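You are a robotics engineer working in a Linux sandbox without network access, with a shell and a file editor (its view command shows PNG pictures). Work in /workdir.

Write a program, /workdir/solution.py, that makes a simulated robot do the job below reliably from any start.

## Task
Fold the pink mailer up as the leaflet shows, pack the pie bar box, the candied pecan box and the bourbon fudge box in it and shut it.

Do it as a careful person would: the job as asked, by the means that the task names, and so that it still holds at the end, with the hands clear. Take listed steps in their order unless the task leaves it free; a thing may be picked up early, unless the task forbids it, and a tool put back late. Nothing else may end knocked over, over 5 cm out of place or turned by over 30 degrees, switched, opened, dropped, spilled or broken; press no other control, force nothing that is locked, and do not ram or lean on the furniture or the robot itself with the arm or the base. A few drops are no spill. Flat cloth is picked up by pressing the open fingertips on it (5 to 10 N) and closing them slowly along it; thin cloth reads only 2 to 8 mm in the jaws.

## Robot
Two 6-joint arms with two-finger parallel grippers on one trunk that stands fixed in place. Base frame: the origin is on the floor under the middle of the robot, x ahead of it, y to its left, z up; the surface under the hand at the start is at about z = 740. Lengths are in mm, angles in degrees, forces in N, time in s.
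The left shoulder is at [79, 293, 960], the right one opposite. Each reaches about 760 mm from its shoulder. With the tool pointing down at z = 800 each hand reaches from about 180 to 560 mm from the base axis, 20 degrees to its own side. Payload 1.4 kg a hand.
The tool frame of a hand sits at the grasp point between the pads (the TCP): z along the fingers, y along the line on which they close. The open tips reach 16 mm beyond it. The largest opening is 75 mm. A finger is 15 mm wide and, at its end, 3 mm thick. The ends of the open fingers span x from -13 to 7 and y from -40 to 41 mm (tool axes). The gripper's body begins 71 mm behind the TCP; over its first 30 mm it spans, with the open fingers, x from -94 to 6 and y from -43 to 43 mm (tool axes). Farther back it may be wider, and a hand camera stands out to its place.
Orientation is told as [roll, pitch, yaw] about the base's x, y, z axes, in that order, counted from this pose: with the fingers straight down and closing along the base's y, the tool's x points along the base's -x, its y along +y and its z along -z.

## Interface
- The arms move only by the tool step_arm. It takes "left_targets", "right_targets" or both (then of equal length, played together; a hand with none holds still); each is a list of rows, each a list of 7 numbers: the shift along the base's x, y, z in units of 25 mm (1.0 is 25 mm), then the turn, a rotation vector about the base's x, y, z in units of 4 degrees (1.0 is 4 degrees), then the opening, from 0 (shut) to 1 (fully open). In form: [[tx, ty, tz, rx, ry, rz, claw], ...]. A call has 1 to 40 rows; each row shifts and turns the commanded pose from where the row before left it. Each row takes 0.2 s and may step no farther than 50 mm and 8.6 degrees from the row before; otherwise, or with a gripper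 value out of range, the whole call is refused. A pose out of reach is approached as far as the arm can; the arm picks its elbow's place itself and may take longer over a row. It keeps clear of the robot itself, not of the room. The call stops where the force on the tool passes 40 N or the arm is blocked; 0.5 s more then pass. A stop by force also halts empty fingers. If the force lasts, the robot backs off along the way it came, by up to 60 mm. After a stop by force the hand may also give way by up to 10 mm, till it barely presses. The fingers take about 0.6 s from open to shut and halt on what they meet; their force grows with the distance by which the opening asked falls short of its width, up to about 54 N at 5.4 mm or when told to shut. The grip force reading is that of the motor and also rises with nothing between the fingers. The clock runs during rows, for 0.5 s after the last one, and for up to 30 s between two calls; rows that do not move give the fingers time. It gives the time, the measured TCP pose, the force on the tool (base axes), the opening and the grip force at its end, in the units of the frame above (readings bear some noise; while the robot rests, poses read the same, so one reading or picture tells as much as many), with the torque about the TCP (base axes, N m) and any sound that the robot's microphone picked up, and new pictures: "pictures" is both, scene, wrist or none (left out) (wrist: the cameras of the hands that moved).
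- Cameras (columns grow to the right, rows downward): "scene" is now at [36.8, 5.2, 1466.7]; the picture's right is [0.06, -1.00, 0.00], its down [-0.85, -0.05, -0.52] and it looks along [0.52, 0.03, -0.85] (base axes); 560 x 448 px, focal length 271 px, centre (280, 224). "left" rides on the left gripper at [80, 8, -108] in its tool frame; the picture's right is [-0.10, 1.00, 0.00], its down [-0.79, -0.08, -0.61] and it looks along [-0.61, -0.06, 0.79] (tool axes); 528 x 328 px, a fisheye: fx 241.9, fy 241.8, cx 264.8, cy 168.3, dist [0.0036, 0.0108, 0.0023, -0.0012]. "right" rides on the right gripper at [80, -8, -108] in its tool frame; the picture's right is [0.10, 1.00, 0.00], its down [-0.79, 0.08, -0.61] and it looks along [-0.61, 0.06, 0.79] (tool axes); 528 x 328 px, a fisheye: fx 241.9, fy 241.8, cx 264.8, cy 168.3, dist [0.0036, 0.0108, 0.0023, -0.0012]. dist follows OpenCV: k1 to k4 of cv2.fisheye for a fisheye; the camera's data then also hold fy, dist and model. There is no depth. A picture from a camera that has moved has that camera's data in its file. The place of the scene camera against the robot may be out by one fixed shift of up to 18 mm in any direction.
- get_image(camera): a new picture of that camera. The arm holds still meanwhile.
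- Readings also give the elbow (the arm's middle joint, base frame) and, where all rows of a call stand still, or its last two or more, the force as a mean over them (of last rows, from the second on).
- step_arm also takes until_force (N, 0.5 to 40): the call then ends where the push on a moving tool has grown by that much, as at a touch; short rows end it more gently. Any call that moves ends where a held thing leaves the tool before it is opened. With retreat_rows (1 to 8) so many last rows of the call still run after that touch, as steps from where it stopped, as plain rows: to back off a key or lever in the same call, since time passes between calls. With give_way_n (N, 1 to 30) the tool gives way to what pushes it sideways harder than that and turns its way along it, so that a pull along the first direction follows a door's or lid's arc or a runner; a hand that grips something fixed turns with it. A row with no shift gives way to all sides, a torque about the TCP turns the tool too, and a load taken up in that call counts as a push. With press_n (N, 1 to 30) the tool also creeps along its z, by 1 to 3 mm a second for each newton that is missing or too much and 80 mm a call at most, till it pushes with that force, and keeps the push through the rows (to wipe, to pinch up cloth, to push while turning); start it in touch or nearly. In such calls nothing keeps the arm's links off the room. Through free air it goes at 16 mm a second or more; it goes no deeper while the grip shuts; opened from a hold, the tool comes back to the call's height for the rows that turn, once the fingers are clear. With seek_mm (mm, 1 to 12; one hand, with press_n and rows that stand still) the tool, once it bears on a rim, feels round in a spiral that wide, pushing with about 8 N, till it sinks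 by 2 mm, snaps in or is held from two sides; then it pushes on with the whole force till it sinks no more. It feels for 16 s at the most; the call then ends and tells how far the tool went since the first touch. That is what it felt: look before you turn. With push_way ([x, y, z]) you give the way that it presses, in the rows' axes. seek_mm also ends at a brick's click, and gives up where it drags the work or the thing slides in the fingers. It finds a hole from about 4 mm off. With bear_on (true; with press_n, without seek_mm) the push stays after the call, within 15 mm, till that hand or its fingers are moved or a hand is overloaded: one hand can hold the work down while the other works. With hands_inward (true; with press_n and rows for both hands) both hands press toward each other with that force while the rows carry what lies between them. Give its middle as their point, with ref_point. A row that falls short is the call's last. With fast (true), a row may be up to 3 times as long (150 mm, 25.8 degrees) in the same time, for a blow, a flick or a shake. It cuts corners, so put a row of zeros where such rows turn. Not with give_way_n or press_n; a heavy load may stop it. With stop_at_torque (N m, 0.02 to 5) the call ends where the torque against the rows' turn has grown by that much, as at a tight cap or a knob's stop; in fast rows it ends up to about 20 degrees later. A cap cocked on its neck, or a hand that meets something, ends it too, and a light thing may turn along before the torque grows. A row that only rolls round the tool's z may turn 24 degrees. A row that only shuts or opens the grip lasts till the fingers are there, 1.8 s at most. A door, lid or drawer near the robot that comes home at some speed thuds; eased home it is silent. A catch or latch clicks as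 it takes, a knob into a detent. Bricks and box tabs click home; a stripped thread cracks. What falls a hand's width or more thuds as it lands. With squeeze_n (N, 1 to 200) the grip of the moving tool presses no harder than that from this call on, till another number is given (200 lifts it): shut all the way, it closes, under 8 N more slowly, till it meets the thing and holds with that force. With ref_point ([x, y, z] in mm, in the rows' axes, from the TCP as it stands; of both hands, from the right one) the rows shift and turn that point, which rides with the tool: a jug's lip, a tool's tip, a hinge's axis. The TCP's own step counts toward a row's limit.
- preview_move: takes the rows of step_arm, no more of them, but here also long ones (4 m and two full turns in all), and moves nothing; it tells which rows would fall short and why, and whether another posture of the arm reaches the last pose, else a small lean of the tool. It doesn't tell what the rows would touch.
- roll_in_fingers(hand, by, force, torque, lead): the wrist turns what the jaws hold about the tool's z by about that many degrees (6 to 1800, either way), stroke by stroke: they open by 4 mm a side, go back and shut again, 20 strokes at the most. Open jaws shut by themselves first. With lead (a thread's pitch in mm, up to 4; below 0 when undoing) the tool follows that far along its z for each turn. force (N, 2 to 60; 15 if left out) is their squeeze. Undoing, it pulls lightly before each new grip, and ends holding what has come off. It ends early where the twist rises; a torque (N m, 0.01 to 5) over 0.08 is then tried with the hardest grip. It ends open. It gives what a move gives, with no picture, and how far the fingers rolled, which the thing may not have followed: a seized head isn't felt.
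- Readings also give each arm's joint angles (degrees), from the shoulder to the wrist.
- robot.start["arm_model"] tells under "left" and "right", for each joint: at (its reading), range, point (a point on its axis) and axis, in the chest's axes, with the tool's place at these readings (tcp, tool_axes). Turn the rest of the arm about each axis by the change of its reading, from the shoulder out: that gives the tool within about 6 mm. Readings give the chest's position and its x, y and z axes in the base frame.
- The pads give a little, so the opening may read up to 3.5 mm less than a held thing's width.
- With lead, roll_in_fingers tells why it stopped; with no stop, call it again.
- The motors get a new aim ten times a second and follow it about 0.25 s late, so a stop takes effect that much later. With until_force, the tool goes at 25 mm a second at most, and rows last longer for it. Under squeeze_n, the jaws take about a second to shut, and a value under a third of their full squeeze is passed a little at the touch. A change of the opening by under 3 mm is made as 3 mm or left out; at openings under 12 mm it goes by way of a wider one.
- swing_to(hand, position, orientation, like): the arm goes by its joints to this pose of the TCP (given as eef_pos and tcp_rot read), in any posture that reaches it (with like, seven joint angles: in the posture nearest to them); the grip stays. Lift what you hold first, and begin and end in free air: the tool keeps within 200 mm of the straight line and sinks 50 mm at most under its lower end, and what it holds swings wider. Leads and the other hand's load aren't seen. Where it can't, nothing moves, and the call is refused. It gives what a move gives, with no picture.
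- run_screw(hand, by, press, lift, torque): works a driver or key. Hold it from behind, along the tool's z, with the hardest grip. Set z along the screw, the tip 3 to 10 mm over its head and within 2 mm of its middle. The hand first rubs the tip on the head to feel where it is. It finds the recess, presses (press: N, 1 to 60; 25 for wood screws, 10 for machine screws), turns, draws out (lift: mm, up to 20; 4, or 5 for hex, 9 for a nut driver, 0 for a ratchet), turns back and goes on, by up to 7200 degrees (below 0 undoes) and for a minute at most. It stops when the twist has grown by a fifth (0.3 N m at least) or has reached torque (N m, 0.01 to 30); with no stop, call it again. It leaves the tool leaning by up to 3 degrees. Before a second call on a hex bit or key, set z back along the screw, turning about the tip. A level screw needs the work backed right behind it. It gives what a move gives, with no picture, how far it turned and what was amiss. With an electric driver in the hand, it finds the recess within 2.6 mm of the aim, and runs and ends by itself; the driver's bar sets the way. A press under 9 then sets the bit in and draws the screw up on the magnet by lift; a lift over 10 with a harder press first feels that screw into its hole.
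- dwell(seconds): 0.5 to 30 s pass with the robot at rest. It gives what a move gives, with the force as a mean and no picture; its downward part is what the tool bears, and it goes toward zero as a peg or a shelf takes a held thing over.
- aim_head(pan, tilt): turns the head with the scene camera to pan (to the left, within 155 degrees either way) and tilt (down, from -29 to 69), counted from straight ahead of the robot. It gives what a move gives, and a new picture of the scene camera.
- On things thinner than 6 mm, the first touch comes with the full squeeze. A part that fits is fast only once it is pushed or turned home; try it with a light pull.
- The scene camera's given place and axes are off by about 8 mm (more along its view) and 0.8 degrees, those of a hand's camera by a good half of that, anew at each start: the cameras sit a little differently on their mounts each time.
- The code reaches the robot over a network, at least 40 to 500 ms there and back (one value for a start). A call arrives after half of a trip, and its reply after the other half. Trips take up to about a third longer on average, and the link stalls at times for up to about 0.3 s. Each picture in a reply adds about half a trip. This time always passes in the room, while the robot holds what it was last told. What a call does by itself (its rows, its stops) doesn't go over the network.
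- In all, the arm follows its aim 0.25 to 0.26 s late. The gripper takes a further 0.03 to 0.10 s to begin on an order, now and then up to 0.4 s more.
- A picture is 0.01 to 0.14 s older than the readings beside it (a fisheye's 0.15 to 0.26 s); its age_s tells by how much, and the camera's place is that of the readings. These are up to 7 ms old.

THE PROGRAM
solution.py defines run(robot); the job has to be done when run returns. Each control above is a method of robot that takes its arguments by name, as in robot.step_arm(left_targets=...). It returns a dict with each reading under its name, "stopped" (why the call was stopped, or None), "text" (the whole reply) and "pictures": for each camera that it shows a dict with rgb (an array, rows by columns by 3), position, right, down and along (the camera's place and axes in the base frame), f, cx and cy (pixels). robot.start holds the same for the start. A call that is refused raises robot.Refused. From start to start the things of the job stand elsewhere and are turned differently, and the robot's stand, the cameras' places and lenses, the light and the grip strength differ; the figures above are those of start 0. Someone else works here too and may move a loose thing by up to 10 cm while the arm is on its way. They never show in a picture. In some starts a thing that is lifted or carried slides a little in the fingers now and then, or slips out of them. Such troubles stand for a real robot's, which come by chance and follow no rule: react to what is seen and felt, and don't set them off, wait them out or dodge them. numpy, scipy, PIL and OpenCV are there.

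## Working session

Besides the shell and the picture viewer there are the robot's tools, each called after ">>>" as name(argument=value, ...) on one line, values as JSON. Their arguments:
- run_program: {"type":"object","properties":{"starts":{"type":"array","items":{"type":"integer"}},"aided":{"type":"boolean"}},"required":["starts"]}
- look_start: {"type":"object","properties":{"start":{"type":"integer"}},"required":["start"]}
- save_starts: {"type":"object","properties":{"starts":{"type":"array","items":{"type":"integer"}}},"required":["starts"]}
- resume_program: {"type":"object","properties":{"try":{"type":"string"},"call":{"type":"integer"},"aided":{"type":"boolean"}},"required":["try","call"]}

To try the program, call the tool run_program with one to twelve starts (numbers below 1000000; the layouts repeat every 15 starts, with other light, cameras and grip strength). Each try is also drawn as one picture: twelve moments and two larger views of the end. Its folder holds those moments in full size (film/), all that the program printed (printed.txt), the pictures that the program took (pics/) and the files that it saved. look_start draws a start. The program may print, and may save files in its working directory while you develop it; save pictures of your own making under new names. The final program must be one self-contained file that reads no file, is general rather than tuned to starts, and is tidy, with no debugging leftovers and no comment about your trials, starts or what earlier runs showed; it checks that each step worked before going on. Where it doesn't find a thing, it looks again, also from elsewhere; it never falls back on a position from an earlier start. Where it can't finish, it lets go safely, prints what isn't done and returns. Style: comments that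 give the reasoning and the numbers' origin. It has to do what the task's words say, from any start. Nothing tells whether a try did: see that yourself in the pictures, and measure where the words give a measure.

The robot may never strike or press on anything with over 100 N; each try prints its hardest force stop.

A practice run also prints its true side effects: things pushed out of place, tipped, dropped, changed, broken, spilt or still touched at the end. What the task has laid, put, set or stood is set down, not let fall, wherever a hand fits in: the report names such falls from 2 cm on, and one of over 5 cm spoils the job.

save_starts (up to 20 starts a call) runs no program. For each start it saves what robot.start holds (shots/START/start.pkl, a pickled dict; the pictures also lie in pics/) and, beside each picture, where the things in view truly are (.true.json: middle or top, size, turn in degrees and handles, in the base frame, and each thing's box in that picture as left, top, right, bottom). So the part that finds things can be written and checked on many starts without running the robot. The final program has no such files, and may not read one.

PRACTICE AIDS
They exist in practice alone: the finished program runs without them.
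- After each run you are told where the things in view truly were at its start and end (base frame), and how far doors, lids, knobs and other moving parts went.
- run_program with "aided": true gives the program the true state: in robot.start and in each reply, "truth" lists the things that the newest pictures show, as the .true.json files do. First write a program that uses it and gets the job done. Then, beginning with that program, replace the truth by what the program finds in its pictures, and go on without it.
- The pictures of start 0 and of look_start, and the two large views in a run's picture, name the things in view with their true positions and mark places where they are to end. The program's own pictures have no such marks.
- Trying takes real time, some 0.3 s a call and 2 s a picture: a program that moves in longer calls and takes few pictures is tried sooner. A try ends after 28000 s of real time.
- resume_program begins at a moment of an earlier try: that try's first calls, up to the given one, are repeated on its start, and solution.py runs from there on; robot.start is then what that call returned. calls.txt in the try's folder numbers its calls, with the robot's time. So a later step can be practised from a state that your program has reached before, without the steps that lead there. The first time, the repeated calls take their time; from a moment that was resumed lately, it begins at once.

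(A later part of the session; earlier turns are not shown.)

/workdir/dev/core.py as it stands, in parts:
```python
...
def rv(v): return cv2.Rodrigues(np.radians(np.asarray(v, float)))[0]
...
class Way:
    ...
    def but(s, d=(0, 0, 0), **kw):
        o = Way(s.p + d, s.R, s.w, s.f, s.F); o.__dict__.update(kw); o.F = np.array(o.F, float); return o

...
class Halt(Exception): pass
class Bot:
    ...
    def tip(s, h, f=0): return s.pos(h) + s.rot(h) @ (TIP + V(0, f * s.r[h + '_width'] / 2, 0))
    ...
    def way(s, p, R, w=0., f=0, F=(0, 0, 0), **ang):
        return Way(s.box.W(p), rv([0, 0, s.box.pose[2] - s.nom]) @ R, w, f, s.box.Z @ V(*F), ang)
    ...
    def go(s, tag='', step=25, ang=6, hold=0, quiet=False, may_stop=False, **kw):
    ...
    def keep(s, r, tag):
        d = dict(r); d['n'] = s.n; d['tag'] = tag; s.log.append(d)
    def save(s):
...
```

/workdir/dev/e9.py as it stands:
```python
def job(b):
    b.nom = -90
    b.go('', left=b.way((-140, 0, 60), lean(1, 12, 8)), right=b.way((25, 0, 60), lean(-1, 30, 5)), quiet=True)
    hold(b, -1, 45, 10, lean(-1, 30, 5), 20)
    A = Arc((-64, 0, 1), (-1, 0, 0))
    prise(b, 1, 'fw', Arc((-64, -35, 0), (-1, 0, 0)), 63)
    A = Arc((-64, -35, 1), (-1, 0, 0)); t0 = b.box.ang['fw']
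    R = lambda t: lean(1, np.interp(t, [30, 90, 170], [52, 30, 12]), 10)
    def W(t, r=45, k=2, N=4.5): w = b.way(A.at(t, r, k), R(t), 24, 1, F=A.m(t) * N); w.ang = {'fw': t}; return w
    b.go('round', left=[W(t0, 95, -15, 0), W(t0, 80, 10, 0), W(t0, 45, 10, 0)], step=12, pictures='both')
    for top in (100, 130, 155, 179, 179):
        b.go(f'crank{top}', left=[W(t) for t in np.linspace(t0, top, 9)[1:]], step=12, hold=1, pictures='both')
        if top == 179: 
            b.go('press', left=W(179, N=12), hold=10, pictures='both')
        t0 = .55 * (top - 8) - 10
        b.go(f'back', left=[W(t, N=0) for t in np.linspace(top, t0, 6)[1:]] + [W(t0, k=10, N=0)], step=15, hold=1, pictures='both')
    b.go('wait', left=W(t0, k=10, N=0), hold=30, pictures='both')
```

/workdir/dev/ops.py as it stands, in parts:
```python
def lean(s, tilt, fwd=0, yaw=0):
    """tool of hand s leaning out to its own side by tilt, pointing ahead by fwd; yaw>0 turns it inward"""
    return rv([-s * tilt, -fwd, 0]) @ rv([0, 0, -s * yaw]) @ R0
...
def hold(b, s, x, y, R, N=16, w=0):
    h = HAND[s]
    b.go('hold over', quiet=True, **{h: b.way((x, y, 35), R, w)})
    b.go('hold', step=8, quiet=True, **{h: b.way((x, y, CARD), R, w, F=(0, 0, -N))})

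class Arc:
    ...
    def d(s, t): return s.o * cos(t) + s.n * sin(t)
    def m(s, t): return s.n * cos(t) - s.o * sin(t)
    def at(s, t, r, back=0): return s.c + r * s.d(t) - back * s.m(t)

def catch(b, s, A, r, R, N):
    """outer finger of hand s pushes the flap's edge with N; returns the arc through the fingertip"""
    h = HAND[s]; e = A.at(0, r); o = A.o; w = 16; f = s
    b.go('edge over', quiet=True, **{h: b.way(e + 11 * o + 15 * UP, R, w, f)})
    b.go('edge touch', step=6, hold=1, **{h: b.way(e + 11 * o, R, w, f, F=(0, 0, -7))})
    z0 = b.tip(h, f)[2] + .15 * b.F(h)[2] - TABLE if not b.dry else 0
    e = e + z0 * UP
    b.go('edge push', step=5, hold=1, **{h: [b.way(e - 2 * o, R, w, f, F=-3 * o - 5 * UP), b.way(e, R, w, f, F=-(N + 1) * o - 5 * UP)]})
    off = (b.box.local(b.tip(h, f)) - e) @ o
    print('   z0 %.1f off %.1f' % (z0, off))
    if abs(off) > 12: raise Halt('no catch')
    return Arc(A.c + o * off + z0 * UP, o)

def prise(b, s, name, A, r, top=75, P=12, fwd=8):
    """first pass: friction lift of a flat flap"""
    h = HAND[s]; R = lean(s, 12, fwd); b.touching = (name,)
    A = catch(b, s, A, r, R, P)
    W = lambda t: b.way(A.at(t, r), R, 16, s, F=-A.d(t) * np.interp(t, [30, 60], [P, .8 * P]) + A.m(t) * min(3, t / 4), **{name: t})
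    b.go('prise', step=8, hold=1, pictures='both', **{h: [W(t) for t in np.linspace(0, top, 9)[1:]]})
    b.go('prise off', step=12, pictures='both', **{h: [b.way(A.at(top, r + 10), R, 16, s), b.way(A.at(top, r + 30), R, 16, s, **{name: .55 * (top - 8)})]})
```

>>> resume_program(try="014_start10", call=6, aided=true)

```text
start 10: the program ran to its end; ended at 100 s after 38 calls; force stops 0; side effects: pie box is still touched; pie box back is still touched; picture: runs/017_start10/film.png
truly, at the start (base frame, mm): pink mailer middle [403.0, 2.0, 741.0], turned -95.0 degrees; pie bar box middle [452.0, 451.0, 750.0], turned -39.0 degrees; pink mailer inside top [407.0, 2.0, 743.0], turned -95.0 degrees; candied pecan box middle [526.0, 282.0, 750.0], turned -170.0 degrees; bourbon fudge box middle [488.0, -385.0, 750.0], turned -78.0 degrees; pink mailer left front ear middle [320.0, 139.0, 741.0], turned to -0.0 degrees (shut 90.0, open 0.0); pink mailer left inner wall middle [421.0, 206.0, 741.0], turned to 0.0 degrees (shut 90.0, open 0.0); pink mailer left wall top middle [418.0, 171.0, 741.0], turned to 0.0 degrees (shut 90.0, open 0.0); pink mailer left outer wall middle [415.0, 137.0, 741.0], turned to 0.0 degrees (shut 90.0, open 0.0); pink mailer right front ear middle [297.0, -117.0, 741.0], turned to -0.0 degrees (shut 90.0, open 0.0); pink mailer front wall middle [308.0, 11.0, 741.0], turned to 0.0 degrees (shut 90.0, open 0.0); pink mailer left back ear middle [508.0, 122.0, 741.0], turned to 0.0 degrees (shut 90.0, open 0.0); pink mailer right outer wall middle [390.0, -132.0, 741.0], turned to 0.0 degrees (shut 90.0, open 0.0); pink mailer right wall top middle [387.0, -167.0, 741.0], turned to 0.0 degrees (shut 90.0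, open 0.0); pink mailer right inner wall middle [384.0, -201.0, 741.0], turned to 0.0 degrees (shut 90.0, open 0.0); pink mailer back wall middle [498.0, -7.0, 741.0], turned to -0.0 degrees (shut 90.0, open 0.0)
truly, at the end (base frame, mm): pink mailer middle [390.0, 32.0, 742.0], turned -168.0 degrees; pie bar box middle [452.0, 451.0, 750.0], turned -39.0 degrees; pink mailer inside top [391.0, 28.0, 743.0], turned -168.0 degrees; candied pecan box middle [526.0, 282.0, 750.0], turned -170.0 degrees; bourbon fudge box middle [488.0, -385.0, 750.0], turned -78.0 degrees; pink mailer back wall middle [410.0, -62.0, 741.0], turned to 0.1 degrees (shut 90.0, open 0.0); pink mailer front wall middle [370.0, 125.0, 742.0], turned to 1.0 degrees (shut 90.0, open 0.0); pink mailer lid middle [430.0, -153.0, 741.0], turned to -0.0 degrees (shut 90.0, open 0.0); pink mailer right front ear middle [244.0, 97.0, 742.0], turned to 0.0 degrees (shut 90.0, open 0.0); pink mailer right back ear middle [284.0, -87.0, 742.0], turned to 0.1 degrees (shut 90.0, open 0.0); pink mailer left back ear middle [536.0, -33.0, 742.0], turned to 0.1 degrees (shut 90.0, open 0.0); pink mailer right outer wall middle [258.0, 3.0, 742.0], turned to 0.4 degrees (shut 90.0, open 0.0); pink mailer left outer wall middle [522.0, 60.0, 742.0], turned to 0.4 degrees (shut 90.0, open 0.0); pink mailer left front ear middle [496.0, 151.0, 742.0], turned to 0.0 degrees (shut 90.0, open 0.0); pink mailer right lid wing middle [317.0, -179.0, 742.0], turned to 0.0 degrees (shut 90.0, open 0.0); pink mailer left lid wing middle [543.0, -130.0, 742.0], turned to 0.1 degrees (shut 90.0, open 0.0)
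truly, parts that move: pink mailer left front ear turns from 90 (shut) to 0 (open) degrees: -0 at the start, -0 to -0 on the way, 0 at the end; pink mailer left inner wall turns from 90 (shut) to 0 (open) degrees: 0 at the start, 0 to 0 on the way, 0 at the end; pink mailer left wall top turns from 90 (shut) to 0 (open) degrees: 0 at the start, 0 to 0 on the way, 0 at the end; pink mailer left outer wall turns from 90 (shut) to 0 (open) degrees: 0 at the start, 0 to 0.5 on the way, 0.4 at the end; pink mailer right front ear turns from 90 (shut) to 0 (open) degrees: -0 at the start, -0 to 0.1 on the way, 0 at the end; pink mailer front wall turns from 90 (shut) to 0 (open) degrees: 0 at the start, -0.1 to 2.3 on the way, 1 at the end; pink mailer left back ear turns from 90 (shut) to 0 (open) degrees: 0 at the start, 0 to 0.1 on the way, 0.1 at the end; pink mailer right outer wall turns from 90 (shut) to 0 (open) degrees: 0 at the start, 0 to 0.5 on the way, 0.4 at the end
trial 8 50 12 11
6 push l[-94,-17,7]F[1,10,4] M390,31,-78 
   z0 1.8 off -8.0 z 2.5
7 lift l[-93,-17,16]F[-4,13,-3] M390,31,-78,t2 bw=2 fw=2
8 wait l[-93,-17,16]F[-2,13,-2] M390,31,-78,t2 bw=2 fw=2
9 wait l[-93,-17,17]F[-2,13,-2] M390,31,-78,t2 bw=2 fw=2
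10 off l[-115,-19,23]F[1,-2,-2] M390,31,-78 
trial 8 50 8 9
13 push l[-96,-17,8]F[-3,5,1] M390,31,-78 
   z0 3.0 off -6.4 z 4.5
14 lift l[-94,-17,18]F[3,6,-2] M390,31,-78,t3 bw=3 fw=2
15 wait l[-94,-17,18]F[2,8,-1] M390,31,-78,t3 bw=3 fw=2
16 wait l[-94,-17,18]F[2,8,-1] M390,31,-78,t3 bw=3 fw=2
17 off l[-116,-20,24]F[4,-3,-2] M390,31,-78 
trial 8 50 5 8
20 push l[-96,-19,7]F[1,4,0] M390,32,-78 
   z0 1.7 off -6.5 z 2.9
21 lift l[-96,-18,17]F[-0,4,-1] M390,31,-78,t3 bw=3 fw=2
22 wait l[-95,-18,17]F[-2,7,-2] M390,31,-78,t3 bw=3 fw=2
23 wait l[-95,-18,17]F[-1,7,-0] M390,31,-78,t3 bw=3 fw=2
24 off l[-113,-20,22]F[2,-2,-2] M390,32,-78 
trial 2 70 8 9
27 push l[-84,-17,4]F[1,6,2] M390,32,-78 
   z0 2.0 off -7.6 z 2.0
28 lift l[-83,-17,14]F[-1,9,-2] M390,32,-78,t3 bw=3 fw=2
29 wait l[-83,-17,15]F[-1,8,-2] M390,32,-78,t3 bw=3 fw=2
30 wait l[-83,-18,15]F[-1,9,-2] M390,32,-78,t3 bw=3 fw=2
31 off l[-103,-20,21]F[-0,-1,-1] M390,32,-78 
trial 20 30 8 9
34 push l[-108,-18,10]F[-4,6,1] M390,32,-78 
   z0 2.3 off -5.3 z 4.7
35 lift l[-105,-17,20]F[-2,8,-3] M390,32,-78,t3 bw=3 fw=2
36 wait l[-105,-17,20]F[-2,9,-3] M390,32,-78,t3 bw=3 fw=2
37 wait l[-105,-17,20]F[-1,9,-2] M390,32,-78,t3 bw=3 fw=2
38 off l[-125,-21,26]F[2,-0,-3] M390,32,-78
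```

```bash
cd /workdir && python3 - <<'E'
s=open('dev/ops.py').read()
s=s.replace("o = A.o; w = 16; f = s","o = A.o; w = 44; f = s").replace("F=-3 * o - 5 * UP), b.way(e, R, w, f, F=-(N + 1) * o - 5 * UP)]","F=-4 * o - 7 * UP), b.way(e, R, w, f, F=-(N + 1) * o - 12 * UP)]").replace("step=5, hold=1, **{h: [b.way(e - 2","step=6, hold=1, **{h: [b.way(e - 2").replace("abs(off) > 12","abs(off + 6) > 12")
a=s.index('def prise')
s=s[:a]+'''def prise(b, s, name, A, r, top=70, P=10, fwd=8):
    """first pass: friction lift of a flat flap"""
    h = HAND[s]; R = lean(s, 8, fwd); b.touching = (name,)
    A = catch(b, s, A, r, R, P)
    W = lambda t: b.way(A.at(t, r), R, 44, s, F=-A.d(t) * P + A.m(t) * min(3.5, t / 3), **{name: t})
    b.go('prise', step=8, hold=1, pictures='both', **{h: [W(t) for t in np.linspace(0, top, 8)]})
    b.go('prise off', step=12, **{h: [b.way(A.at(top, r + 10), R, 44, s), b.way(A.at(top, r + 30), R, 44, s, **{name: .55 * (top - 8)})]})
'''
open('dev/ops.py','w').write(s)
s=open('dev/e9.py').read()
s=s.replace("hold(b, -1, 45, 10,","hold(b, -1, 5, 10,").replace("    A = Arc((-64, -35, 1)","    b.go('', right=b.way((5, 10, 20), lean(-1, 30, 5)), quiet=True); hold(b, -1, 40, 10, lean(-1, 30, 5), 20)\n    A = Arc((-64, -35, 1)")
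open('dev/e9.py','w').write(s)
E
./mk e9 10 14 6
```

```text
   z0 0.0 off 0.0
  ! 13 crank100 l finger-fw 2@1 /10
  ! 14 back l finger-fw 2@4 /7
  ! 19 crank179 ARMS 21@8 /10
  ! 20 press ARMS 21@0 /11
  ! 21 back ARMS 25@0 /12
  ! 22 crank179 ARMS 21@8 /10
  ! 23 press ARMS 21@0 /11
  ! 24 back ARMS 25@0 /12
time 64
```

>>> resume_program(try="014_start10", call=6, aided=true)

```text
start 10: the program ran to its end; ended at 42 s after 12 calls; force stops 1, the hardest at 40 N; side effects: pie box is still touched; picture: runs/018_start10/film.png
truly, at the start (base frame, mm): pink mailer middle [403.0, 2.0, 741.0], turned -95.0 degrees; pie bar box middle [452.0, 451.0, 750.0], turned -39.0 degrees; pink mailer inside top [407.0, 2.0, 743.0], turned -95.0 degrees; candied pecan box middle [526.0, 282.0, 750.0], turned -170.0 degrees; bourbon fudge box middle [488.0, -385.0, 750.0], turned -78.0 degrees; pink mailer left front ear middle [320.0, 139.0, 741.0], turned to -0.0 degrees (shut 90.0, open 0.0); pink mailer left inner wall middle [421.0, 206.0, 741.0], turned to 0.0 degrees (shut 90.0, open 0.0); pink mailer left wall top middle [418.0, 171.0, 741.0], turned to 0.0 degrees (shut 90.0, open 0.0); pink mailer left outer wall middle [415.0, 137.0, 741.0], turned to 0.0 degrees (shut 90.0, open 0.0); pink mailer right front ear middle [297.0, -117.0, 741.0], turned to -0.0 degrees (shut 90.0, open 0.0); pink mailer front wall middle [308.0, 11.0, 741.0], turned to 0.0 degrees (shut 90.0, open 0.0); pink mailer left back ear middle [508.0, 122.0, 741.0], turned to 0.0 degrees (shut 90.0, open 0.0); pink mailer right outer wall middle [390.0, -132.0, 741.0], turned to 0.0 degrees (shut 90.0, open 0.0); pink mailer right wall top middle [387.0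, -167.0, 741.0], turned to 0.0 degrees (shut 90.0, open 0.0); pink mailer right inner wall middle [384.0, -201.0, 741.0], turned to 0.0 degrees (shut 90.0, open 0.0); pink mailer back wall middle [498.0, -7.0, 741.0], turned to -0.0 degrees (shut 90.0, open 0.0)
truly, at the end (base frame, mm): pink mailer middle [389.0, 35.0, 741.0], turned -168.0 degrees; pie bar box middle [452.0, 451.0, 750.0], turned -39.0 degrees; pink mailer inside top [390.0, 31.0, 743.0], turned -168.0 degrees; candied pecan box middle [526.0, 282.0, 750.0], turned -170.0 degrees; bourbon fudge box middle [488.0, -385.0, 750.0], turned -78.0 degrees; pink mailer back wall middle [409.0, -58.0, 742.0], turned to 0.0 degrees (shut 90.0, open 0.0); pink mailer front wall middle [369.0, 128.0, 742.0], turned to 0.0 degrees (shut 90.0, open 0.0); pink mailer right front ear middle [243.0, 100.0, 742.0], turned to 0.1 degrees (shut 90.0, open 0.0); pink mailer lid middle [429.0, -150.0, 742.0], turned to -0.0 degrees (shut 90.0, open 0.0); pink mailer left back ear middle [535.0, -30.0, 742.0], turned to 0.1 degrees (shut 90.0, open 0.0); pink mailer right back ear middle [283.0, -84.0, 742.0], turned to 0.1 degrees (shut 90.0, open 0.0); pink mailer left outer wall middle [521.0, 64.0, 742.0], turned to 0.0 degrees (shut 90.0, open 0.0); pink mailer right outer wall middle [257.0, 7.0, 742.0], turned to 0.1 degrees (shut 90.0, open 0.0); pink mailer left lid wing middle [542.0, -127.0, 742.0], turned to 0.1 degrees (shut 90.0, open 0.0); pink mailer left front ear middle [495.0, 155.0, 742.0], turned to 0.0 degrees (shut 90.0, open 0.0); pink mailer right lid wing middle [316.0, -176.0, 742.0], turned to 0.0 degrees (shut 90.0, open 0.0)
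truly, parts that move: pink mailer left front ear turns from 90 (shut) to 0 (open) degrees: -0 at the start, -0 to -0 on the way, 0 at the end; pink mailer left inner wall turns from 90 (shut) to 0 (open) degrees: 0 at the start, 0 to 0 on the way, 0 at the end; pink mailer left wall top turns from 90 (shut) to 0 (open) degrees: 0 at the start, 0 to 0 on the way, 0 at the end; pink mailer left outer wall turns from 90 (shut) to 0 (open) degrees: 0 at the start, 0 to 0 on the way, 0 at the end; pink mailer right front ear turns from 90 (shut) to 0 (open) degrees: -0 at the start, -0 to 0.1 on the way, 0.1 at the end; pink mailer front wall turns from 90 (shut) to 0 (open) degrees: 0 at the start, 0 to 0.1 on the way, 0 at the end; pink mailer left back ear turns from 90 (shut) to 0 (open) degrees: 0 at the start, 0 to 0.1 on the way, 0.1 at the end; pink mailer right outer wall turns from 90 (shut) to 0 (open) degrees: 0 at the start, 0 to 0.1 on the way, 0.1 at the end
5 edge touch l[-117,-37,5]F[3,-1,4] M390,31,-78 
6 edge push l[-98,-32,6]F[-3,6,2] M390,31,-78 
   z0 2.1 off -6.6
7 prise l[-29,-26,72]F[-2,1,1] M390,32,-78 
8 prise off l[-65,-36,95]F[0,0,-2] M390,32,-78 
12 round l[-136,-34,11]F[1,3,0] M389,35,-78  stopped in row 16 (left hand): the force on the tool passed its limit at 40 N (the readings are from after the stop); the commande
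HALT round
```

```bash
cd /workdir && sed -i "s/h = HAND\[s\]; R = lean(s, 8, fwd); b.touching/h = HAND[s]; R = rv([0, 0, 13 * s]) @ lean(s, 10, fwd); b.touching/; s/P=10, fwd=8)/P=10, fwd=10)/" dev/ops.py && python3 - <<'E'
s=open('/workdir/dev/e9.py').read()
s=s.replace("t0 = b.box.ang['fw']","t0 = b.box.ang['fw']\n    if t0 < 8: return")
open('/workdir/dev/e9.py','w').write(s)
E
./mk e9 10 14 6 | head -3
```

```text
   z0 0.0 off 0.0
  ! 13 crank100 l finger-fw 2@1 /10
  ! 14 back l finger-fw 2@4 /7
```

>>> resume_program(try="014_start10", call=6, aided=true)

```text
start 10: the program ran to its end; ended at 38 s after 11 calls; force stops 0; side effects: pie box is still touched; picture: runs/019_start10/film.png
truly, at the start (base frame, mm): pink mailer middle [403.0, 2.0, 741.0], turned -95.0 degrees; pie bar box middle [452.0, 451.0, 750.0], turned -39.0 degrees; pink mailer inside top [407.0, 2.0, 743.0], turned -95.0 degrees; candied pecan box middle [526.0, 282.0, 750.0], turned -170.0 degrees; bourbon fudge box middle [488.0, -385.0, 750.0], turned -78.0 degrees; pink mailer left front ear middle [320.0, 139.0, 741.0], turned to -0.0 degrees (shut 90.0, open 0.0); pink mailer left inner wall middle [421.0, 206.0, 741.0], turned to 0.0 degrees (shut 90.0, open 0.0); pink mailer left wall top middle [418.0, 171.0, 741.0], turned to 0.0 degrees (shut 90.0, open 0.0); pink mailer left outer wall middle [415.0, 137.0, 741.0], turned to 0.0 degrees (shut 90.0, open 0.0); pink mailer right front ear middle [297.0, -117.0, 741.0], turned to -0.0 degrees (shut 90.0, open 0.0); pink mailer front wall middle [308.0, 11.0, 741.0], turned to 0.0 degrees (shut 90.0, open 0.0); pink mailer left back ear middle [508.0, 122.0, 741.0], turned to 0.0 degrees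 (shut 90.0, open 0.0); pink mailer right outer wall middle [390.0, -132.0, 741.0], turned to 0.0 degrees (shut 90.0, open 0.0); pink mailer right wall top middle [387.0, -167.0, 741.0], turned to 0.0 degrees (shut 90.0, open 0.0); pink mailer right inner wall middle [384.0, -201.0, 741.0], turned to 0.0 degrees (shut 90.0, open 0.0); pink mailer back wall middle [498.0, -7.0, 741.0], turned to -0.0 degrees (shut 90.0, open 0.0)
truly, at the end (base frame, mm): pink mailer middle [390.0, 34.0, 741.0], turned -168.0 degrees; pie bar box middle [452.0, 451.0, 750.0], turned -39.0 degrees; pink mailer inside top [390.0, 30.0, 743.0], turned -168.0 degrees; candied pecan box middle [526.0, 282.0, 750.0], turned -170.0 degrees; bourbon fudge box middle [488.0, -385.0, 750.0], turned -78.0 degrees; pink mailer back wall middle [410.0, -59.0, 741.0], turned to 0.0 degrees (shut 90.0, open 0.0); pink mailer front wall middle [369.0, 127.0, 742.0], turned to 0.0 degrees (shut 90.0, open 0.0); pink mailer lid middle [429.0, -151.0, 742.0], turned to 0.0 degrees (shut 90.0, open 0.0); pink mailer left back ear middle [535.0, -31.0, 742.0], turned to 0.1 degrees (shut 90.0, open 0.0); pink mailer right back ear middle [284.0, -85.0, 742.0], turned to 0.1 degrees (shut 90.0, open 0.0); pink mailer left outer wall middle [522.0, 63.0, 742.0], turned to 0.0 degrees (shut 90.0, open 0.0); pink mailer right front ear middle [244.0, 99.0, 742.0], turned to 0.1 degrees (shut 90.0, open 0.0); pink mailer right outer wall middle [258.0, 6.0, 742.0], turned to 0.0 degrees (shut 90.0, open 0.0); pink mailer left lid wing middle [543.0, -128.0, 742.0], turned to 0.1 degrees (shut 90.0, open 0.0); pink mailer right lid wing middle [317.0, -177.0, 742.0], turned to 0.0 degrees (shut 90.0, open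 0.0); pink mailer left wall top middle [556.0, 70.0, 742.0], turned to 0.0 degrees (shut 90.0, open 0.0)
truly, parts that move: pink mailer left front ear turns from 90 (shut) to 0 (open) degrees: -0 at the start, -0 to -0 on the way, 0 at the end; pink mailer left inner wall turns from 90 (shut) to 0 (open) degrees: 0 at the start, 0 to 0 on the way, 0 at the end; pink mailer left wall top turns from 90 (shut) to 0 (open) degrees: 0 at the start, 0 to 0 on the way, 0 at the end; pink mailer left outer wall turns from 90 (shut) to 0 (open) degrees: 0 at the start, 0 to 0 on the way, 0 at the end; pink mailer right front ear turns from 90 (shut) to 0 (open) degrees: -0 at the start, -0 to 0.1 on the way, 0.1 at the end; pink mailer front wall turns from 90 (shut) to 0 (open) degrees: 0 at the start, 0 to 0.1 on the way, 0 at the end; pink mailer left back ear turns from 90 (shut) to 0 (open) degrees: 0 at the start, 0 to 0.1 on the way, 0.1 at the end; pink mailer right outer wall turns from 90 (shut) to 0 (open) degrees: 0 at the start, 0 to 0 on the way, 0 at the end
5 edge touch l[-119,-34,5]F[-2,1,6] M390,31,-78 
6 edge push l[-100,-29,8]F[-0,6,2] M390,31,-78 
   z0 2.7 off -5.3
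7 prise l[-33,-24,73]F[-2,2,-0] M390,32,-78 
8 prise off l[-66,-31,96]F[3,-2,-1] M390,32,-78
```

```bash
cd /workdir && cat > dev/e10.py <<'E'
def job(b):
    b.nom = -90; s = 1; h = 'left'; b.touching = ('fw',)
    b.go('', left=b.way((-140, 0, 60), lean(1, 12, 8)), right=b.way((25, 0, 60), lean(-1, 30, 5)), quiet=True)
    hold(b, -1, 5, 10, lean(-1, 30, 5), 20)
    for yaw, tilt, P in ((13, 10, 10), (0, 10, 10), (13, 10, 18)):
        R = rv([0, 0, yaw * s]) @ lean(s, tilt, 10); r = 63
        A = catch(b, s, Arc((-64, -35, 0), (-1, 0, 0)), r, R, P)
        W = lambda t: b.way(A.at(t, r), R, 44, s, F=-A.d(t) * P + A.m(t) * min(3.5, t / 3))
        for t in (0, 3, 6, 10, 15, 22):
            b.go(f'lift{t}', step=6, pictures='wrist', **{h: W(t)})
        if b.box.ang['fw'] > 10: return
        b.go('off', step=10, quiet=True, **{h: b.way(A.at(0, 80) + 20 * UP, R, 44, s)})
E
./mk e10 10 14 6 | head -3
```

```text
   z0 0.0 off 0.0
   z0 0.0 off 0.0
   z0 0.0 off 0.0
```

>>> resume_program(try="014_start10", call=6, aided=true)

```text
start 10: the program ran to its end; ended at 61 s after 32 calls; force stops 0; side effects: pie box is still touched; pie box front is still touched; picture: runs/020_start10/film.png
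truly, at the start (base frame, mm): pink mailer middle [403.0, 2.0, 741.0], turned -95.0 degrees; pie bar box middle [452.0, 451.0, 750.0], turned -39.0 degrees; pink mailer inside top [407.0, 2.0, 743.0], turned -95.0 degrees; candied pecan box middle [526.0, 282.0, 750.0], turned -170.0 degrees; bourbon fudge box middle [488.0, -385.0, 750.0], turned -78.0 degrees; pink mailer left front ear middle [320.0, 139.0, 741.0], turned to -0.0 degrees (shut 90.0, open 0.0); pink mailer left inner wall middle [421.0, 206.0, 741.0], turned to 0.0 degrees (shut 90.0, open 0.0); pink mailer left wall top middle [418.0, 171.0, 741.0], turned to 0.0 degrees (shut 90.0, open 0.0); pink mailer left outer wall middle [415.0, 137.0, 741.0], turned to 0.0 degrees (shut 90.0, open 0.0); pink mailer right front ear middle [297.0, -117.0, 741.0], turned to -0.0 degrees (shut 90.0, open 0.0); pink mailer front wall middle [308.0, 11.0, 741.0], turned to 0.0 degrees (shut 90.0, open 0.0); pink mailer left back ear middle [508.0, 122.0, 741.0], turned to 0.0 degrees (shut 90.0, open 0.0); pink mailer right outer wall middle [390.0, -132.0, 741.0], turned to 0.0 degrees (shut 90.0, open 0.0); pink mailer right wall top middle [387.0, -167.0, 741.0], turned to 0.0 degrees (shut 90.0, open 0.0); pink mailer right inner wall middle [384.0, -201.0, 741.0], turned to 0.0 degrees (shut 90.0, open 0.0); pink mailer back wall middle [498.0, -7.0, 741.0], turned to -0.0 degrees (shut 90.0, open 0.0)
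truly, at the end (base frame, mm): pink mailer middle [390.0, 31.0, 741.0], turned -168.0 degrees; pie bar box middle [452.0, 451.0, 750.0], turned -39.0 degrees; pink mailer inside top [391.0, 27.0, 743.0], turned -168.0 degrees; candied pecan box middle [526.0, 282.0, 750.0], turned -170.0 degrees; pink mailer front wall middle [370.0, 123.0, 751.0], turned to 18.3 degrees (shut 90.0, open 0.0); pink mailer back wall middle [411.0, -62.0, 741.0], turned to 0.0 degrees (shut 90.0, open 0.0); pink mailer right front ear middle [245.0, 94.0, 751.0], turned to 0.1 degrees (shut 90.0, open 0.0); pink mailer left outer wall middle [522.0, 60.0, 741.0], turned to 0.0 degrees (shut 90.0, open 0.0); pink mailer left back ear middle [536.0, -33.0, 742.0], turned to 0.1 degrees (shut 90.0, open 0.0); pink mailer right outer wall middle [258.0, 2.0, 742.0], turned to 0.0 degrees (shut 90.0, open 0.0); pink mailer right back ear middle [285.0, -88.0, 742.0], turned to 0.1 degrees (shut 90.0, open 0.0); pink mailer lid middle [431.0, -154.0, 741.0], turned to -0.0 degrees (shut 90.0, open 0.0); pink mailer left front ear middle [496.0, 149.0, 751.0], turned to 0.0 degrees (shut 90.0, open 0.0); pink mailer left wall top middle [556.0, 68.0, 742.0], turned to 0.0 degrees (shut 90.0, open 0.0); pink mailer right wall top middle [224.0, -5.0, 742.0], turned to 0.0 degrees (shut 90.0, open 0.0); pink mailer left lid wing middle [544.0, -130.0, 742.0], turned to 0.1 degrees (shut 90.0, open 0.0)
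truly, parts that move: pink mailer left front ear turns from 90 (shut) to 0 (open) degrees: -0 at the start, -0 to -0 on the way, 0 at the end; pink mailer left inner wall turns from 90 (shut) to 0 (open) degrees: 0 at the start, 0 to 0 on the way, 0 at the end; pink mailer left wall top turns from 90 (shut) to 0 (open) degrees: 0 at the start, 0 to 0 on the way, 0 at the end; pink mailer left outer wall turns from 90 (shut) to 0 (open) degrees: 0 at the start, 0 to 0 on the way, 0 at the end; pink mailer right front ear turns from 90 (shut) to 0 (open) degrees: -0 at the start, -0 to 0.1 on the way, 0.1 at the end; pink mailer front wall turns from 90 (shut) to 0 (open) degrees: 0 at the start, 0 to 18.3 on the way, 18.3 at the end; pink mailer left back ear turns from 90 (shut) to 0 (open) degrees: 0 at the start, 0 to 0.1 on the way, 0.1 at the end; pink mailer right outer wall turns from 90 (shut) to 0 (open) degrees: 0 at the start, 0 to 0 on the way, 0 at the end
5 edge touch l[-119,-34,5]F[1,-1,6] M390,31,-78 
6 edge push l[-101,-30,8]F[-5,7,3] M390,31,-78 
   z0 2.7 off -5.0
7 lift0 l[-99,-30,9]F[-4,9,1] M390,31,-78 
8 lift3 l[-99,-30,11]F[-3,9,-4] M390,31,-78 fw=2
9 lift6 l[-99,-30,14]F[-3,10,-4] M390,31,-78 fw=5
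10 lift10 l[-98,-30,18]F[-4,10,-4] M390,31,-78 fw=9
11 lift15 l[-67,-17,35]F[1,0,-2] M390,31,-78 
12 lift22 l[-54,-13,46]F[0,1,-3] M390,32,-78 
15 edge touch l[-119,-36,5]F[1,-1,9] M390,32,-78 
16 edge push l[-97,-33,7]F[2,6,3] M390,32,-78 
   z0 3.1 off -7.8
17 lift0 l[-96,-33,9]F[-3,11,-1] M390,32,-78 
18 lift3 l[-96,-32,11]F[-0,7,-3] M390,32,-78 fw=3
19 lift6 l[-96,-32,14]F[-3,9,-4] M390,32,-78 fw=6
20 lift10 l[-95,-32,18]F[1,8,-4] M390,32,-78 fw=9
21 lift15 l[-66,-24,32]F[2,-0,-1] M390,32,-78 
22 lift22 l[-51,-18,44]F[2,0,-2] M390,32,-78 
25 edge touch l[-118,-33,5]F[-3,1,11] M390,32,-78 
26 edge push l[-97,-28,8]F[-7,18,2] M390,32,-78 
   z0 3.3 off -8.5
27 lift0 l[-96,-28,8]F[-8,19,-0] M390,32,-78 
28 lift3 l[-96,-28,10]F[-5,17,-3] M390,32,-78 fw=2
29 lift6 l[-96,-28,13]F[-5,17,-3] M390,31,-78 fw=4
30 lift10 l[-95,-28,17]F[-4,16,-3] M390,31,-78 fw=8
31 lift15 l[-95,-28,22]F[-6,17,-3] M390,31,-78 fw=13
32 lift22 l[-93,-28,28]F[-5,18,-2] M390,31,-78 fw=18
```

```bash
cd /workdir && sed -i "s/P=10, fwd=10)/P=18, fwd=10)/; s/F=-A.d(t) \* P + A.m(t) \* min(3.5, t \/ 3)/F=-A.d(t) * P + A.m(t) * min(4.5, t \/ 2.5)/; s/top=70/top=60/" dev/ops.py
./mk e9 10 14 6 | head -3
```

```text
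   z0 0.0 off 0.0
  ! 13 crank100 l finger-fw 1@1 /10
  ! 14 back l finger-fw 2@4 /7
```

>>> resume_program(try="014_start10", call=6, aided=true)

```text
start 10: the program ran to its end; ended at 39 s after 11 calls; force stops 0; side effects: pie box is still touched; picture: runs/021_start10/film.png
truly, at the start (base frame, mm): pink mailer middle [403.0, 2.0, 741.0], turned -95.0 degrees; pie bar box middle [452.0, 451.0, 750.0], turned -39.0 degrees; pink mailer inside top [407.0, 2.0, 743.0], turned -95.0 degrees; candied pecan box middle [526.0, 282.0, 750.0], turned -170.0 degrees; bourbon fudge box middle [488.0, -385.0, 750.0], turned -78.0 degrees; pink mailer left front ear middle [320.0, 139.0, 741.0], turned to -0.0 degrees (shut 90.0, open 0.0); pink mailer left inner wall middle [421.0, 206.0, 741.0], turned to 0.0 degrees (shut 90.0, open 0.0); pink mailer left wall top middle [418.0, 171.0, 741.0], turned to 0.0 degrees (shut 90.0, open 0.0); pink mailer left outer wall middle [415.0, 137.0, 741.0], turned to 0.0 degrees (shut 90.0, open 0.0); pink mailer right front ear middle [297.0, -117.0, 741.0], turned to -0.0 degrees (shut 90.0, open 0.0); pink mailer front wall middle [308.0, 11.0, 741.0], turned to 0.0 degrees (shut 90.0, open 0.0); pink mailer left back ear middle [508.0, 122.0, 741.0], turned to 0.0 degrees (shut 90.0, open 0.0); pink mailer right outer wall middle [390.0, -132.0, 741.0], turned to 0.0 degrees (shut 90.0, open 0.0); pink mailer right wall top middle [387.0, -167.0, 741.0], turned to 0.0 degrees (shut 90.0, open 0.0); pink mailer right inner wall middle [384.0, -201.0, 741.0], turned to 0.0 degrees (shut 90.0, open 0.0); pink mailer back wall middle [498.0, -7.0, 741.0], turned to -0.0 degrees (shut 90.0, open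 0.0)
truly, at the end (base frame, mm): pink mailer middle [390.0, 34.0, 742.0], turned -168.0 degrees; pie bar box middle [452.0, 451.0, 750.0], turned -39.0 degrees; pink mailer inside top [390.0, 30.0, 743.0], turned -168.0 degrees; candied pecan box middle [526.0, 282.0, 750.0], turned -170.0 degrees; bourbon fudge box middle [488.0, -385.0, 750.0], turned -78.0 degrees; pink mailer back wall middle [410.0, -60.0, 741.0], turned to 0.0 degrees (shut 90.0, open 0.0); pink mailer front wall middle [369.0, 127.0, 742.0], turned to 0.0 degrees (shut 90.0, open 0.0); pink mailer lid middle [430.0, -151.0, 742.0], turned to -0.0 degrees (shut 90.0, open 0.0); pink mailer left back ear middle [535.0, -31.0, 742.0], turned to 0.1 degrees (shut 90.0, open 0.0); pink mailer right back ear middle [284.0, -86.0, 742.0], turned to 0.1 degrees (shut 90.0, open 0.0); pink mailer right front ear middle [244.0, 98.0, 742.0], turned to 0.1 degrees (shut 90.0, open 0.0); pink mailer left outer wall middle [521.0, 63.0, 742.0], turned to 0.0 degrees (shut 90.0, open 0.0); pink mailer right outer wall middle [258.0, 5.0, 742.0], turned to 0.0 degrees (shut 90.0, open 0.0); pink mailer left lid wing middle [543.0, -128.0, 742.0], turned to 0.1 degrees (shut 90.0, open 0.0); pink mailer right lid wing middle [318.0, -177.0, 742.0], turned to 0.0 degrees (shut 90.0, open 0.0); pink mailer left wall top middle [555.0, 70.0, 742.0], turned to 0.0 degrees (shut 90.0, open 0.0)
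truly, parts that move: pink mailer left front ear turns from 90 (shut) to 0 (open) degrees: -0 at the start, -0 to -0 on the way, 0 at the end; pink mailer left inner wall turns from 90 (shut) to 0 (open) degrees: 0 at the start, 0 to 0 on the way, 0 at the end; pink mailer left wall top turns from 90 (shut) to 0 (open) degrees: 0 at the start, 0 to 0 on the way, 0 at the end; pink mailer left outer wall turns from 90 (shut) to 0 (open) degrees: 0 at the start, 0 to 0 on the way, 0 at the end; pink mailer right front ear turns from 90 (shut) to 0 (open) degrees: -0 at the start, -0 to 0.1 on the way, 0.1 at the end; pink mailer front wall turns from 90 (shut) to 0 (open) degrees: 0 at the start, 0 to 0.1 on the way, 0 at the end; pink mailer left back ear turns from 90 (shut) to 0 (open) degrees: 0 at the start, 0 to 0.1 on the way, 0.1 at the end; pink mailer right outer wall turns from 90 (shut) to 0 (open) degrees: 0 at the start, 0 to 0 on the way, 0 at the end
5 edge touch l[-119,-33,5]F[0,0,5] M390,31,-78 
6 edge push l[-98,-28,9]F[-4,13,4] M390,31,-78 
   z0 2.7 off -7.4
7 prise l[-21,-17,76]F[-2,1,1] M390,31,-78 
8 prise off l[-80,-30,90]F[1,-0,-1] M390,31,-78
```

```bash
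cd /workdir && python3 - <<'E'
s=open('dev/ops.py').read()
s=s.replace("step=6, hold=1, **{h: [b.way(e - 2 * o, R, w, f, F=-4 * o - 7 * UP), b.way(e, R, w, f, F=-(N + 1) * o - 12 * UP)]","step=5, hold=1, **{h: [b.way(e - 4 * o, R, w, f, F=-5 * o - 10 * UP), b.way(e - 5 * o, R, w, f, F=-N * o - 16 * UP)]")
s=s.replace("print('   z0 %.1f off %.1f' % (z0, off))","if not b.dry: print('   z0 %.1f off %.1f dz %.1f' % (z0, off, b.tip(h, f)[2] - TABLE - z0))")
a=s.index('def prise')
s=s[:a]+'''def prise(b, s, name, A0, r, top=45, P=18, N=4.5, fwd=10):
    """first pass: friction lift of a flat flap"""
    h = HAND[s]; R = rv([0, 0, 10 * s]) @ lean(s, 9, fwd); b.touching = (name,)
    for attempt in range(4):
        A = catch(b, s, A0, r, R, P)
        W = lambda t: b.way(A.at(t, r), R, 44, s, F=-A.d(t) * P + A.m(t) * N * min(1, t / 11), **{name: t})
        for T, step in (((0, 7, 14), 2.5), ((22, 30), 4), ((top,), 6)):
            b.go('prise', step=step, **{h: [W(t) for t in T]})
            slip = np.linalg.norm(b.tip(h, s) - W(T[-1]).p) > 18
            if slip: break
        t = T[-1]
        b.go('prise off', step=12, pictures='wrist', **{h: [b.way(A.at(t, r + 5) + 5 * UP, R, 44, s), b.way(A.at(t, r + 25) + 5 * UP, R, 44, s, **{name: .55 * (t - 8)})]})
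        if b.box.ang[name] > 5: return
    raise Halt('prise')
'''
open('dev/ops.py','w').write(s)
s=open('dev/e9.py').read()
s=s.replace("\n    if t0 < 8: return","").replace("[W(t0, 95, -15, 0), W(t0, 80, 10, 0), W(t0, 45, 10, 0)]","[b.way((-150, -35, 40), R(0), 24, 1), b.way((-142, -35, 3), R(0), 24, 1), b.way((-116, -35, 3), R(0), 24, 1)]").replace("    for top in (100","    t0 = 5\n    for top in (100")
open('dev/e9.py','w').write(s)
s=open('dev/core.py').read()
s=s.replace("d['tag'] = tag;","d['tag'] = tag; d['cmd'] = {h: list(c) for h, c in s.cmd.items()};")
open('dev/core.py','w').write(s)
E
./mk e9 10 14 6 | head -8
```

```text
  ! 15 crank100 l finger-fw 0@2 /10
  ! 16 back l finger-fw 2@4 /7
  ! 21 crank179 ARMS 21@8 /10
  ! 22 press ARMS 21@0 /11
  ! 23 back ARMS 25@0 /12
  ! 24 crank179 ARMS 21@8 /10
  ! 25 press ARMS 21@0 /11
  ! 26 back ARMS 25@0 /12
```

>>> resume_program(try="014_start10", call=6, aided=true)

```text
start 10: the program ran to its end; ended at 87 s after 27 calls; force stops 0; side effects: pie box is still touched; pie box front is still touched; picture: runs/022_start10/film.png
truly, at the start (base frame, mm): pink mailer middle [403.0, 2.0, 741.0], turned -95.0 degrees; pie bar box middle [452.0, 451.0, 750.0], turned -39.0 degrees; pink mailer inside top [407.0, 2.0, 743.0], turned -95.0 degrees; candied pecan box middle [526.0, 282.0, 750.0], turned -170.0 degrees; bourbon fudge box middle [488.0, -385.0, 750.0], turned -78.0 degrees; pink mailer left front ear middle [320.0, 139.0, 741.0], turned to -0.0 degrees (shut 90.0, open 0.0); pink mailer left inner wall middle [421.0, 206.0, 741.0], turned to 0.0 degrees (shut 90.0, open 0.0); pink mailer left wall top middle [418.0, 171.0, 741.0], turned to 0.0 degrees (shut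 90.0, open 0.0); pink mailer left outer wall middle [415.0, 137.0, 741.0], turned to 0.0 degrees (shut 90.0, open 0.0); pink mailer right front ear middle [297.0, -117.0, 741.0], turned to -0.0 degrees (shut 90.0, open 0.0); pink mailer front wall middle [308.0, 11.0, 741.0], turned to 0.0 degrees (shut 90.0, open 0.0); pink mailer left back ear middle [508.0, 122.0, 741.0], turned to 0.0 degrees (shut 90.0, open 0.0); pink mailer right outer wall middle [390.0, -132.0, 741.0], turned to 0.0 degrees (shut 90.0, open 0.0); pink mailer right wall top middle [387.0, -167.0, 741.0], turned to 0.0 degrees (shut 90.0, open 0.0); pink mailer right inner wall middle [384.0, -201.0, 741.0], turned to 0.0 degrees (shut 90.0, open 0.0); pink mailer back wall middle [498.0, -7.0, 741.0], turned to -0.0 degrees (shut 90.0, open 0.0)
truly, at the end (base frame, mm): pink mailer middle [389.0, 34.0, 742.0], turned -167.0 degrees; pie bar box middle [452.0, 451.0, 750.0], turned -39.0 degrees; pink mailer inside top [390.0, 30.0, 743.0], turned -167.0 degrees; candied pecan box middle [526.0, 282.0, 750.0], turned -170.0 degrees; bourbon fudge box middle [488.0, -385.0, 750.0], turned -78.0 degrees; pink mailer back wall middle [410.0, -59.0, 741.0], turned to 0.1 degrees (shut 90.0, open 0.0); pink mailer front wall middle [375.0, 97.0, 773.0], turned to 89.3 degrees (shut 90.0, open 0.0); pink mailer right front ear middle [253.0, 90.0, 772.0], turned to -44.4 degrees (shut 90.0, open 0.0); pink mailer lid middle [430.0, -151.0, 742.0], turned to -0.0 degrees (shut 90.0, open 0.0); pink mailer left back ear middle [535.0, -30.0, 742.0], turned to 0.1 degrees (shut 90.0, open 0.0); pink mailer right back ear middle [284.0, -86.0, 742.0], turned to 0.1 degrees (shut 90.0, open 0.0);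 pink mailer right outer wall middle [257.0, 5.0, 742.0], turned to 0.1 degrees (shut 90.0, open 0.0); pink mailer left outer wall middle [521.0, 63.0, 742.0], turned to 0.1 degrees (shut 90.0, open 0.0); pink mailer left front ear middle [488.0, 143.0, 772.0], turned to -44.4 degrees (shut 90.0, open 0.0); pink mailer right wall top middle [223.0, -3.0, 742.0], turned to -0.0 degrees (shut 90.0, open 0.0); pink mailer left lid wing middle [543.0, -127.0, 742.0], turned to 0.1 degrees (shut 90.0, open 0.0)
truly, parts that move: pink mailer left front ear turns from 90 (shut) to 0 (open) degrees: -0 at the start, -78.9 to -0 on the way, -44.4 at the end; pink mailer left inner wall turns from 90 (shut) to 0 (open) degrees: 0 at the start, 0 to 0 on the way, 0 at the end; pink mailer left wall top turns from 90 (shut) to 0 (open) degrees: 0 at the start, 0 to 0 on the way, 0 at the end; pink mailer left outer wall turns from 90 (shut) to 0 (open) degrees: 0 at the start, 0 to 0.9 on the way, 0.1 at the end; pink mailer right front ear turns from 90 (shut) to 0 (open) degrees: -0 at the start, -78.9 to 0.1 on the way, -44.4 at the end; pink mailer front wall turns from 90 (shut) to 0 (open) degrees: 0 at the start, 0 to 161.9 on the way, 89.3 at the end; pink mailer left back ear turns from 90 (shut) to 0 (open) degrees: 0 at the start, 0 to 0.1 on the way, 0.1 at the end; pink mailer right outer wall turns from 90 (shut) to 0 (open) degrees: 0 at the start, 0 to 0.8 on the way, 0.1 at the end
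5 edge touch l[-119,-34,5]F[-0,2,3] M390,31,-78 
6 edge push l[-97,-30,7]F[-6,17,9] M390,31,-78 
   z0 2.3 off -7.9 dz 0.7
7 prise l[-94,-29,22]F[-4,17,-3] M390,31,-78 fw=13
8 prise l[-89,-29,37]F[-5,16,0] M390,31,-78 fw=28
9 prise l[-80,-30,50]F[-4,15,5] M390,31,-78 fw=43
10 prise off l[-95,-29,74]F[3,-2,-0] M390,31,-78 fw=19
14 round l[-106,-37,15]F[-1,1,3] M389,33,-78 fw=19
15 crank100 l[-51,-32,51]F[-3,7,1] M389,33,-77,t2 bw=2 fw=85
16 back l[-93,-36,34]F[1,-1,1] M389,34,-77 fw=41
17 crank130 l[-20,-36,45]F[-2,4,5] M389,34,-77 fw=129
18 back l[-85,-34,44]F[-1,-1,2] M389,34,-77 fw=65
19 crank155 l[-11,-36,33]F[-2,7,17] M389,34,-77 Lfe=-19 Rfe=-19 fw=144
20 back l[-77,-34,49]F[0,-0,2] M389,34,-77 Lfe=-7 Rfe=-7 fw=74
21 crank179 l[-6,-37,18]F[-2,7,29] M389,34,-77 Lfe=-77 Rfe=-77 fw=161
22 press l[-8,-39,14]F[-2,5,33] M389,34,-77 Lfe=-79 Rfe=-79 fw=162
23 back l[-67,-35,51]F[2,-2,-1] M389,34,-77 Lfe=-42 Rfe=-42 fw=87
24 crank179 l[-3,-36,19]F[-0,6,28] M389,34,-77 Lfe=-79 Rfe=-79 fw=162
25 press l[-5,-38,15]F[-0,6,34] M389,34,-77 Lfe=-79 Rfe=-79 fw=162
26 back l[-66,-36,53]F[2,-1,-2] M389,34,-77 Lfe=-44 Rfe=-44 fw=89
27 wait l[-66,-36,53]F[2,-1,-1] M389,34,-77 Lfe=-44 Rfe=-44 fw=89
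```

```bash
cd /workdir
cat > dev/e11.py <<'E'
def job(b):
    b.nom = -90; b.touching = ('Rfe',)
    b.go('', left=[b.way((-110, -40, 90), lean(1, 20)), b.way((-110, -115, 90), lean(1, 0))], right=b.way((40, 10, 30), lean(-1, 30, 5)), quiet=True)
    hold(b, -1, 35, 70, lean(-1, 35, 15), 16)
    A = Arc((-64, -100, 35), (0, -1, 0), (1, 0, 0))
    R = lambda t: lean(1, np.interp(t, [60, 150], [5, -15]), 5)
    def W(t, N=2, k=9): return b.way(A.at(t, 42, k), R(t), F=A.m(t) * N, Rfe=t)
    b.go('', left=[W(-62, 0).but(45 * UP, ang={}), W(-62, 0).but(ang={})], quiet=True)
    t0 = -45
    for top in (20, 90, 130, 170):
        b.go(f'ear{top}', left=[W(t) for t in np.linspace(t0, top, 7)[1:]], step=15, hold=1, pictures='both')
        t0 = .55 * top - 55
        b.go(f'back', left=[W(t, 0) for t in np.linspace(top, t0, 5)[1:]], step=20, hold=1)
E
./mk e11 10 22 27
```

```text
  ! 4  l PLATE 0@3 /4
  ! 5 ear20 l PLATE 0@0; l finger-Rfe 0@4 /8
  ! 6 back l PLATE 0@0; l finger-Rfe 0@1 /5
  ! 7 ear90 l PLATE 0@0; l finger-Rfe 0@10 /13
  ! 8 back l PLATE 0@0; l finger-Rfe 0@2 /5
  ! 9 ear130 l PLATE 0@0; l finger-Rfe 0@10; ARMS 18@11 /13
  ! 10 back l finger-Rfe 0@5; l PLATE 0@3 /9
  ! 11 ear170 l PLATE 0@0; l finger-Rfe 0@1; ARMS 9@9 /13
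  ! 12 back ARMS 12@1; l finger-Rfe 0@6; l PLATE 0@5 /9
time 28
```

```bash
cd /workdir && cat > dev/e11.py <<'E'
def job(b):
    b.nom = -90; b.touching = ('Lfe',)
    b.go('', left=[b.way((-110, -40, 90), lean(1, 20)), b.way((-110, 115, 90), lean(1, 5, 15))], right=b.way((40, 10, 30), lean(-1, 30, 5)), quiet=True)
    hold(b, -1, 30, -20, lean(-1, 35, 15), 16)
    A = Arc((-64, 100, 35), (0, 1, 0), (1, 0, 0))
    R = lambda t: lean(1, np.interp(t, [60, 150], [5, -5]), 15)
    def W(t, N=2, k=9): return b.way(A.at(t, 42, k), R(t), F=A.m(t) * N, Lfe=t)
    b.go('', left=[W(-62, 0).but(45 * UP, ang={}), W(-62, 0).but(ang={})], quiet=True)
    t0 = -45
    for top in (20, 90, 130, 170):
        b.go(f'ear{top}', left=[W(t) for t in np.linspace(t0, top, 7)[1:]], step=15, hold=1, pictures='both')
        t0 = .55 * top - 55
        b.go(f'back', left=[W(t, 0) for t in np.linspace(top, t0, 5)[1:]], step=20, hold=1)
E
./mk e11 10 22 27
```

```text
  ! 5 ear20 l finger-Lfe 0@4 /8
  ! 6 back l finger-Lfe 0@0 /5
  ! 7 ear90 l finger-Lfe 0@6 /13
  ! 8 back l finger-Lfe 0@2 /5
  ! 9 ear130 l finger-Lfe 0@3; ARMS 22@11 /13
  ! 10 back ARMS 24@0; l finger-Lfe 0@3 /9
  ! 11 ear170 l finger-Lfe 0@6; ARMS 22@7 /13
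  ! 12 back l finger-Lfe 0@4; ARMS 24@2 /9
time 29
```

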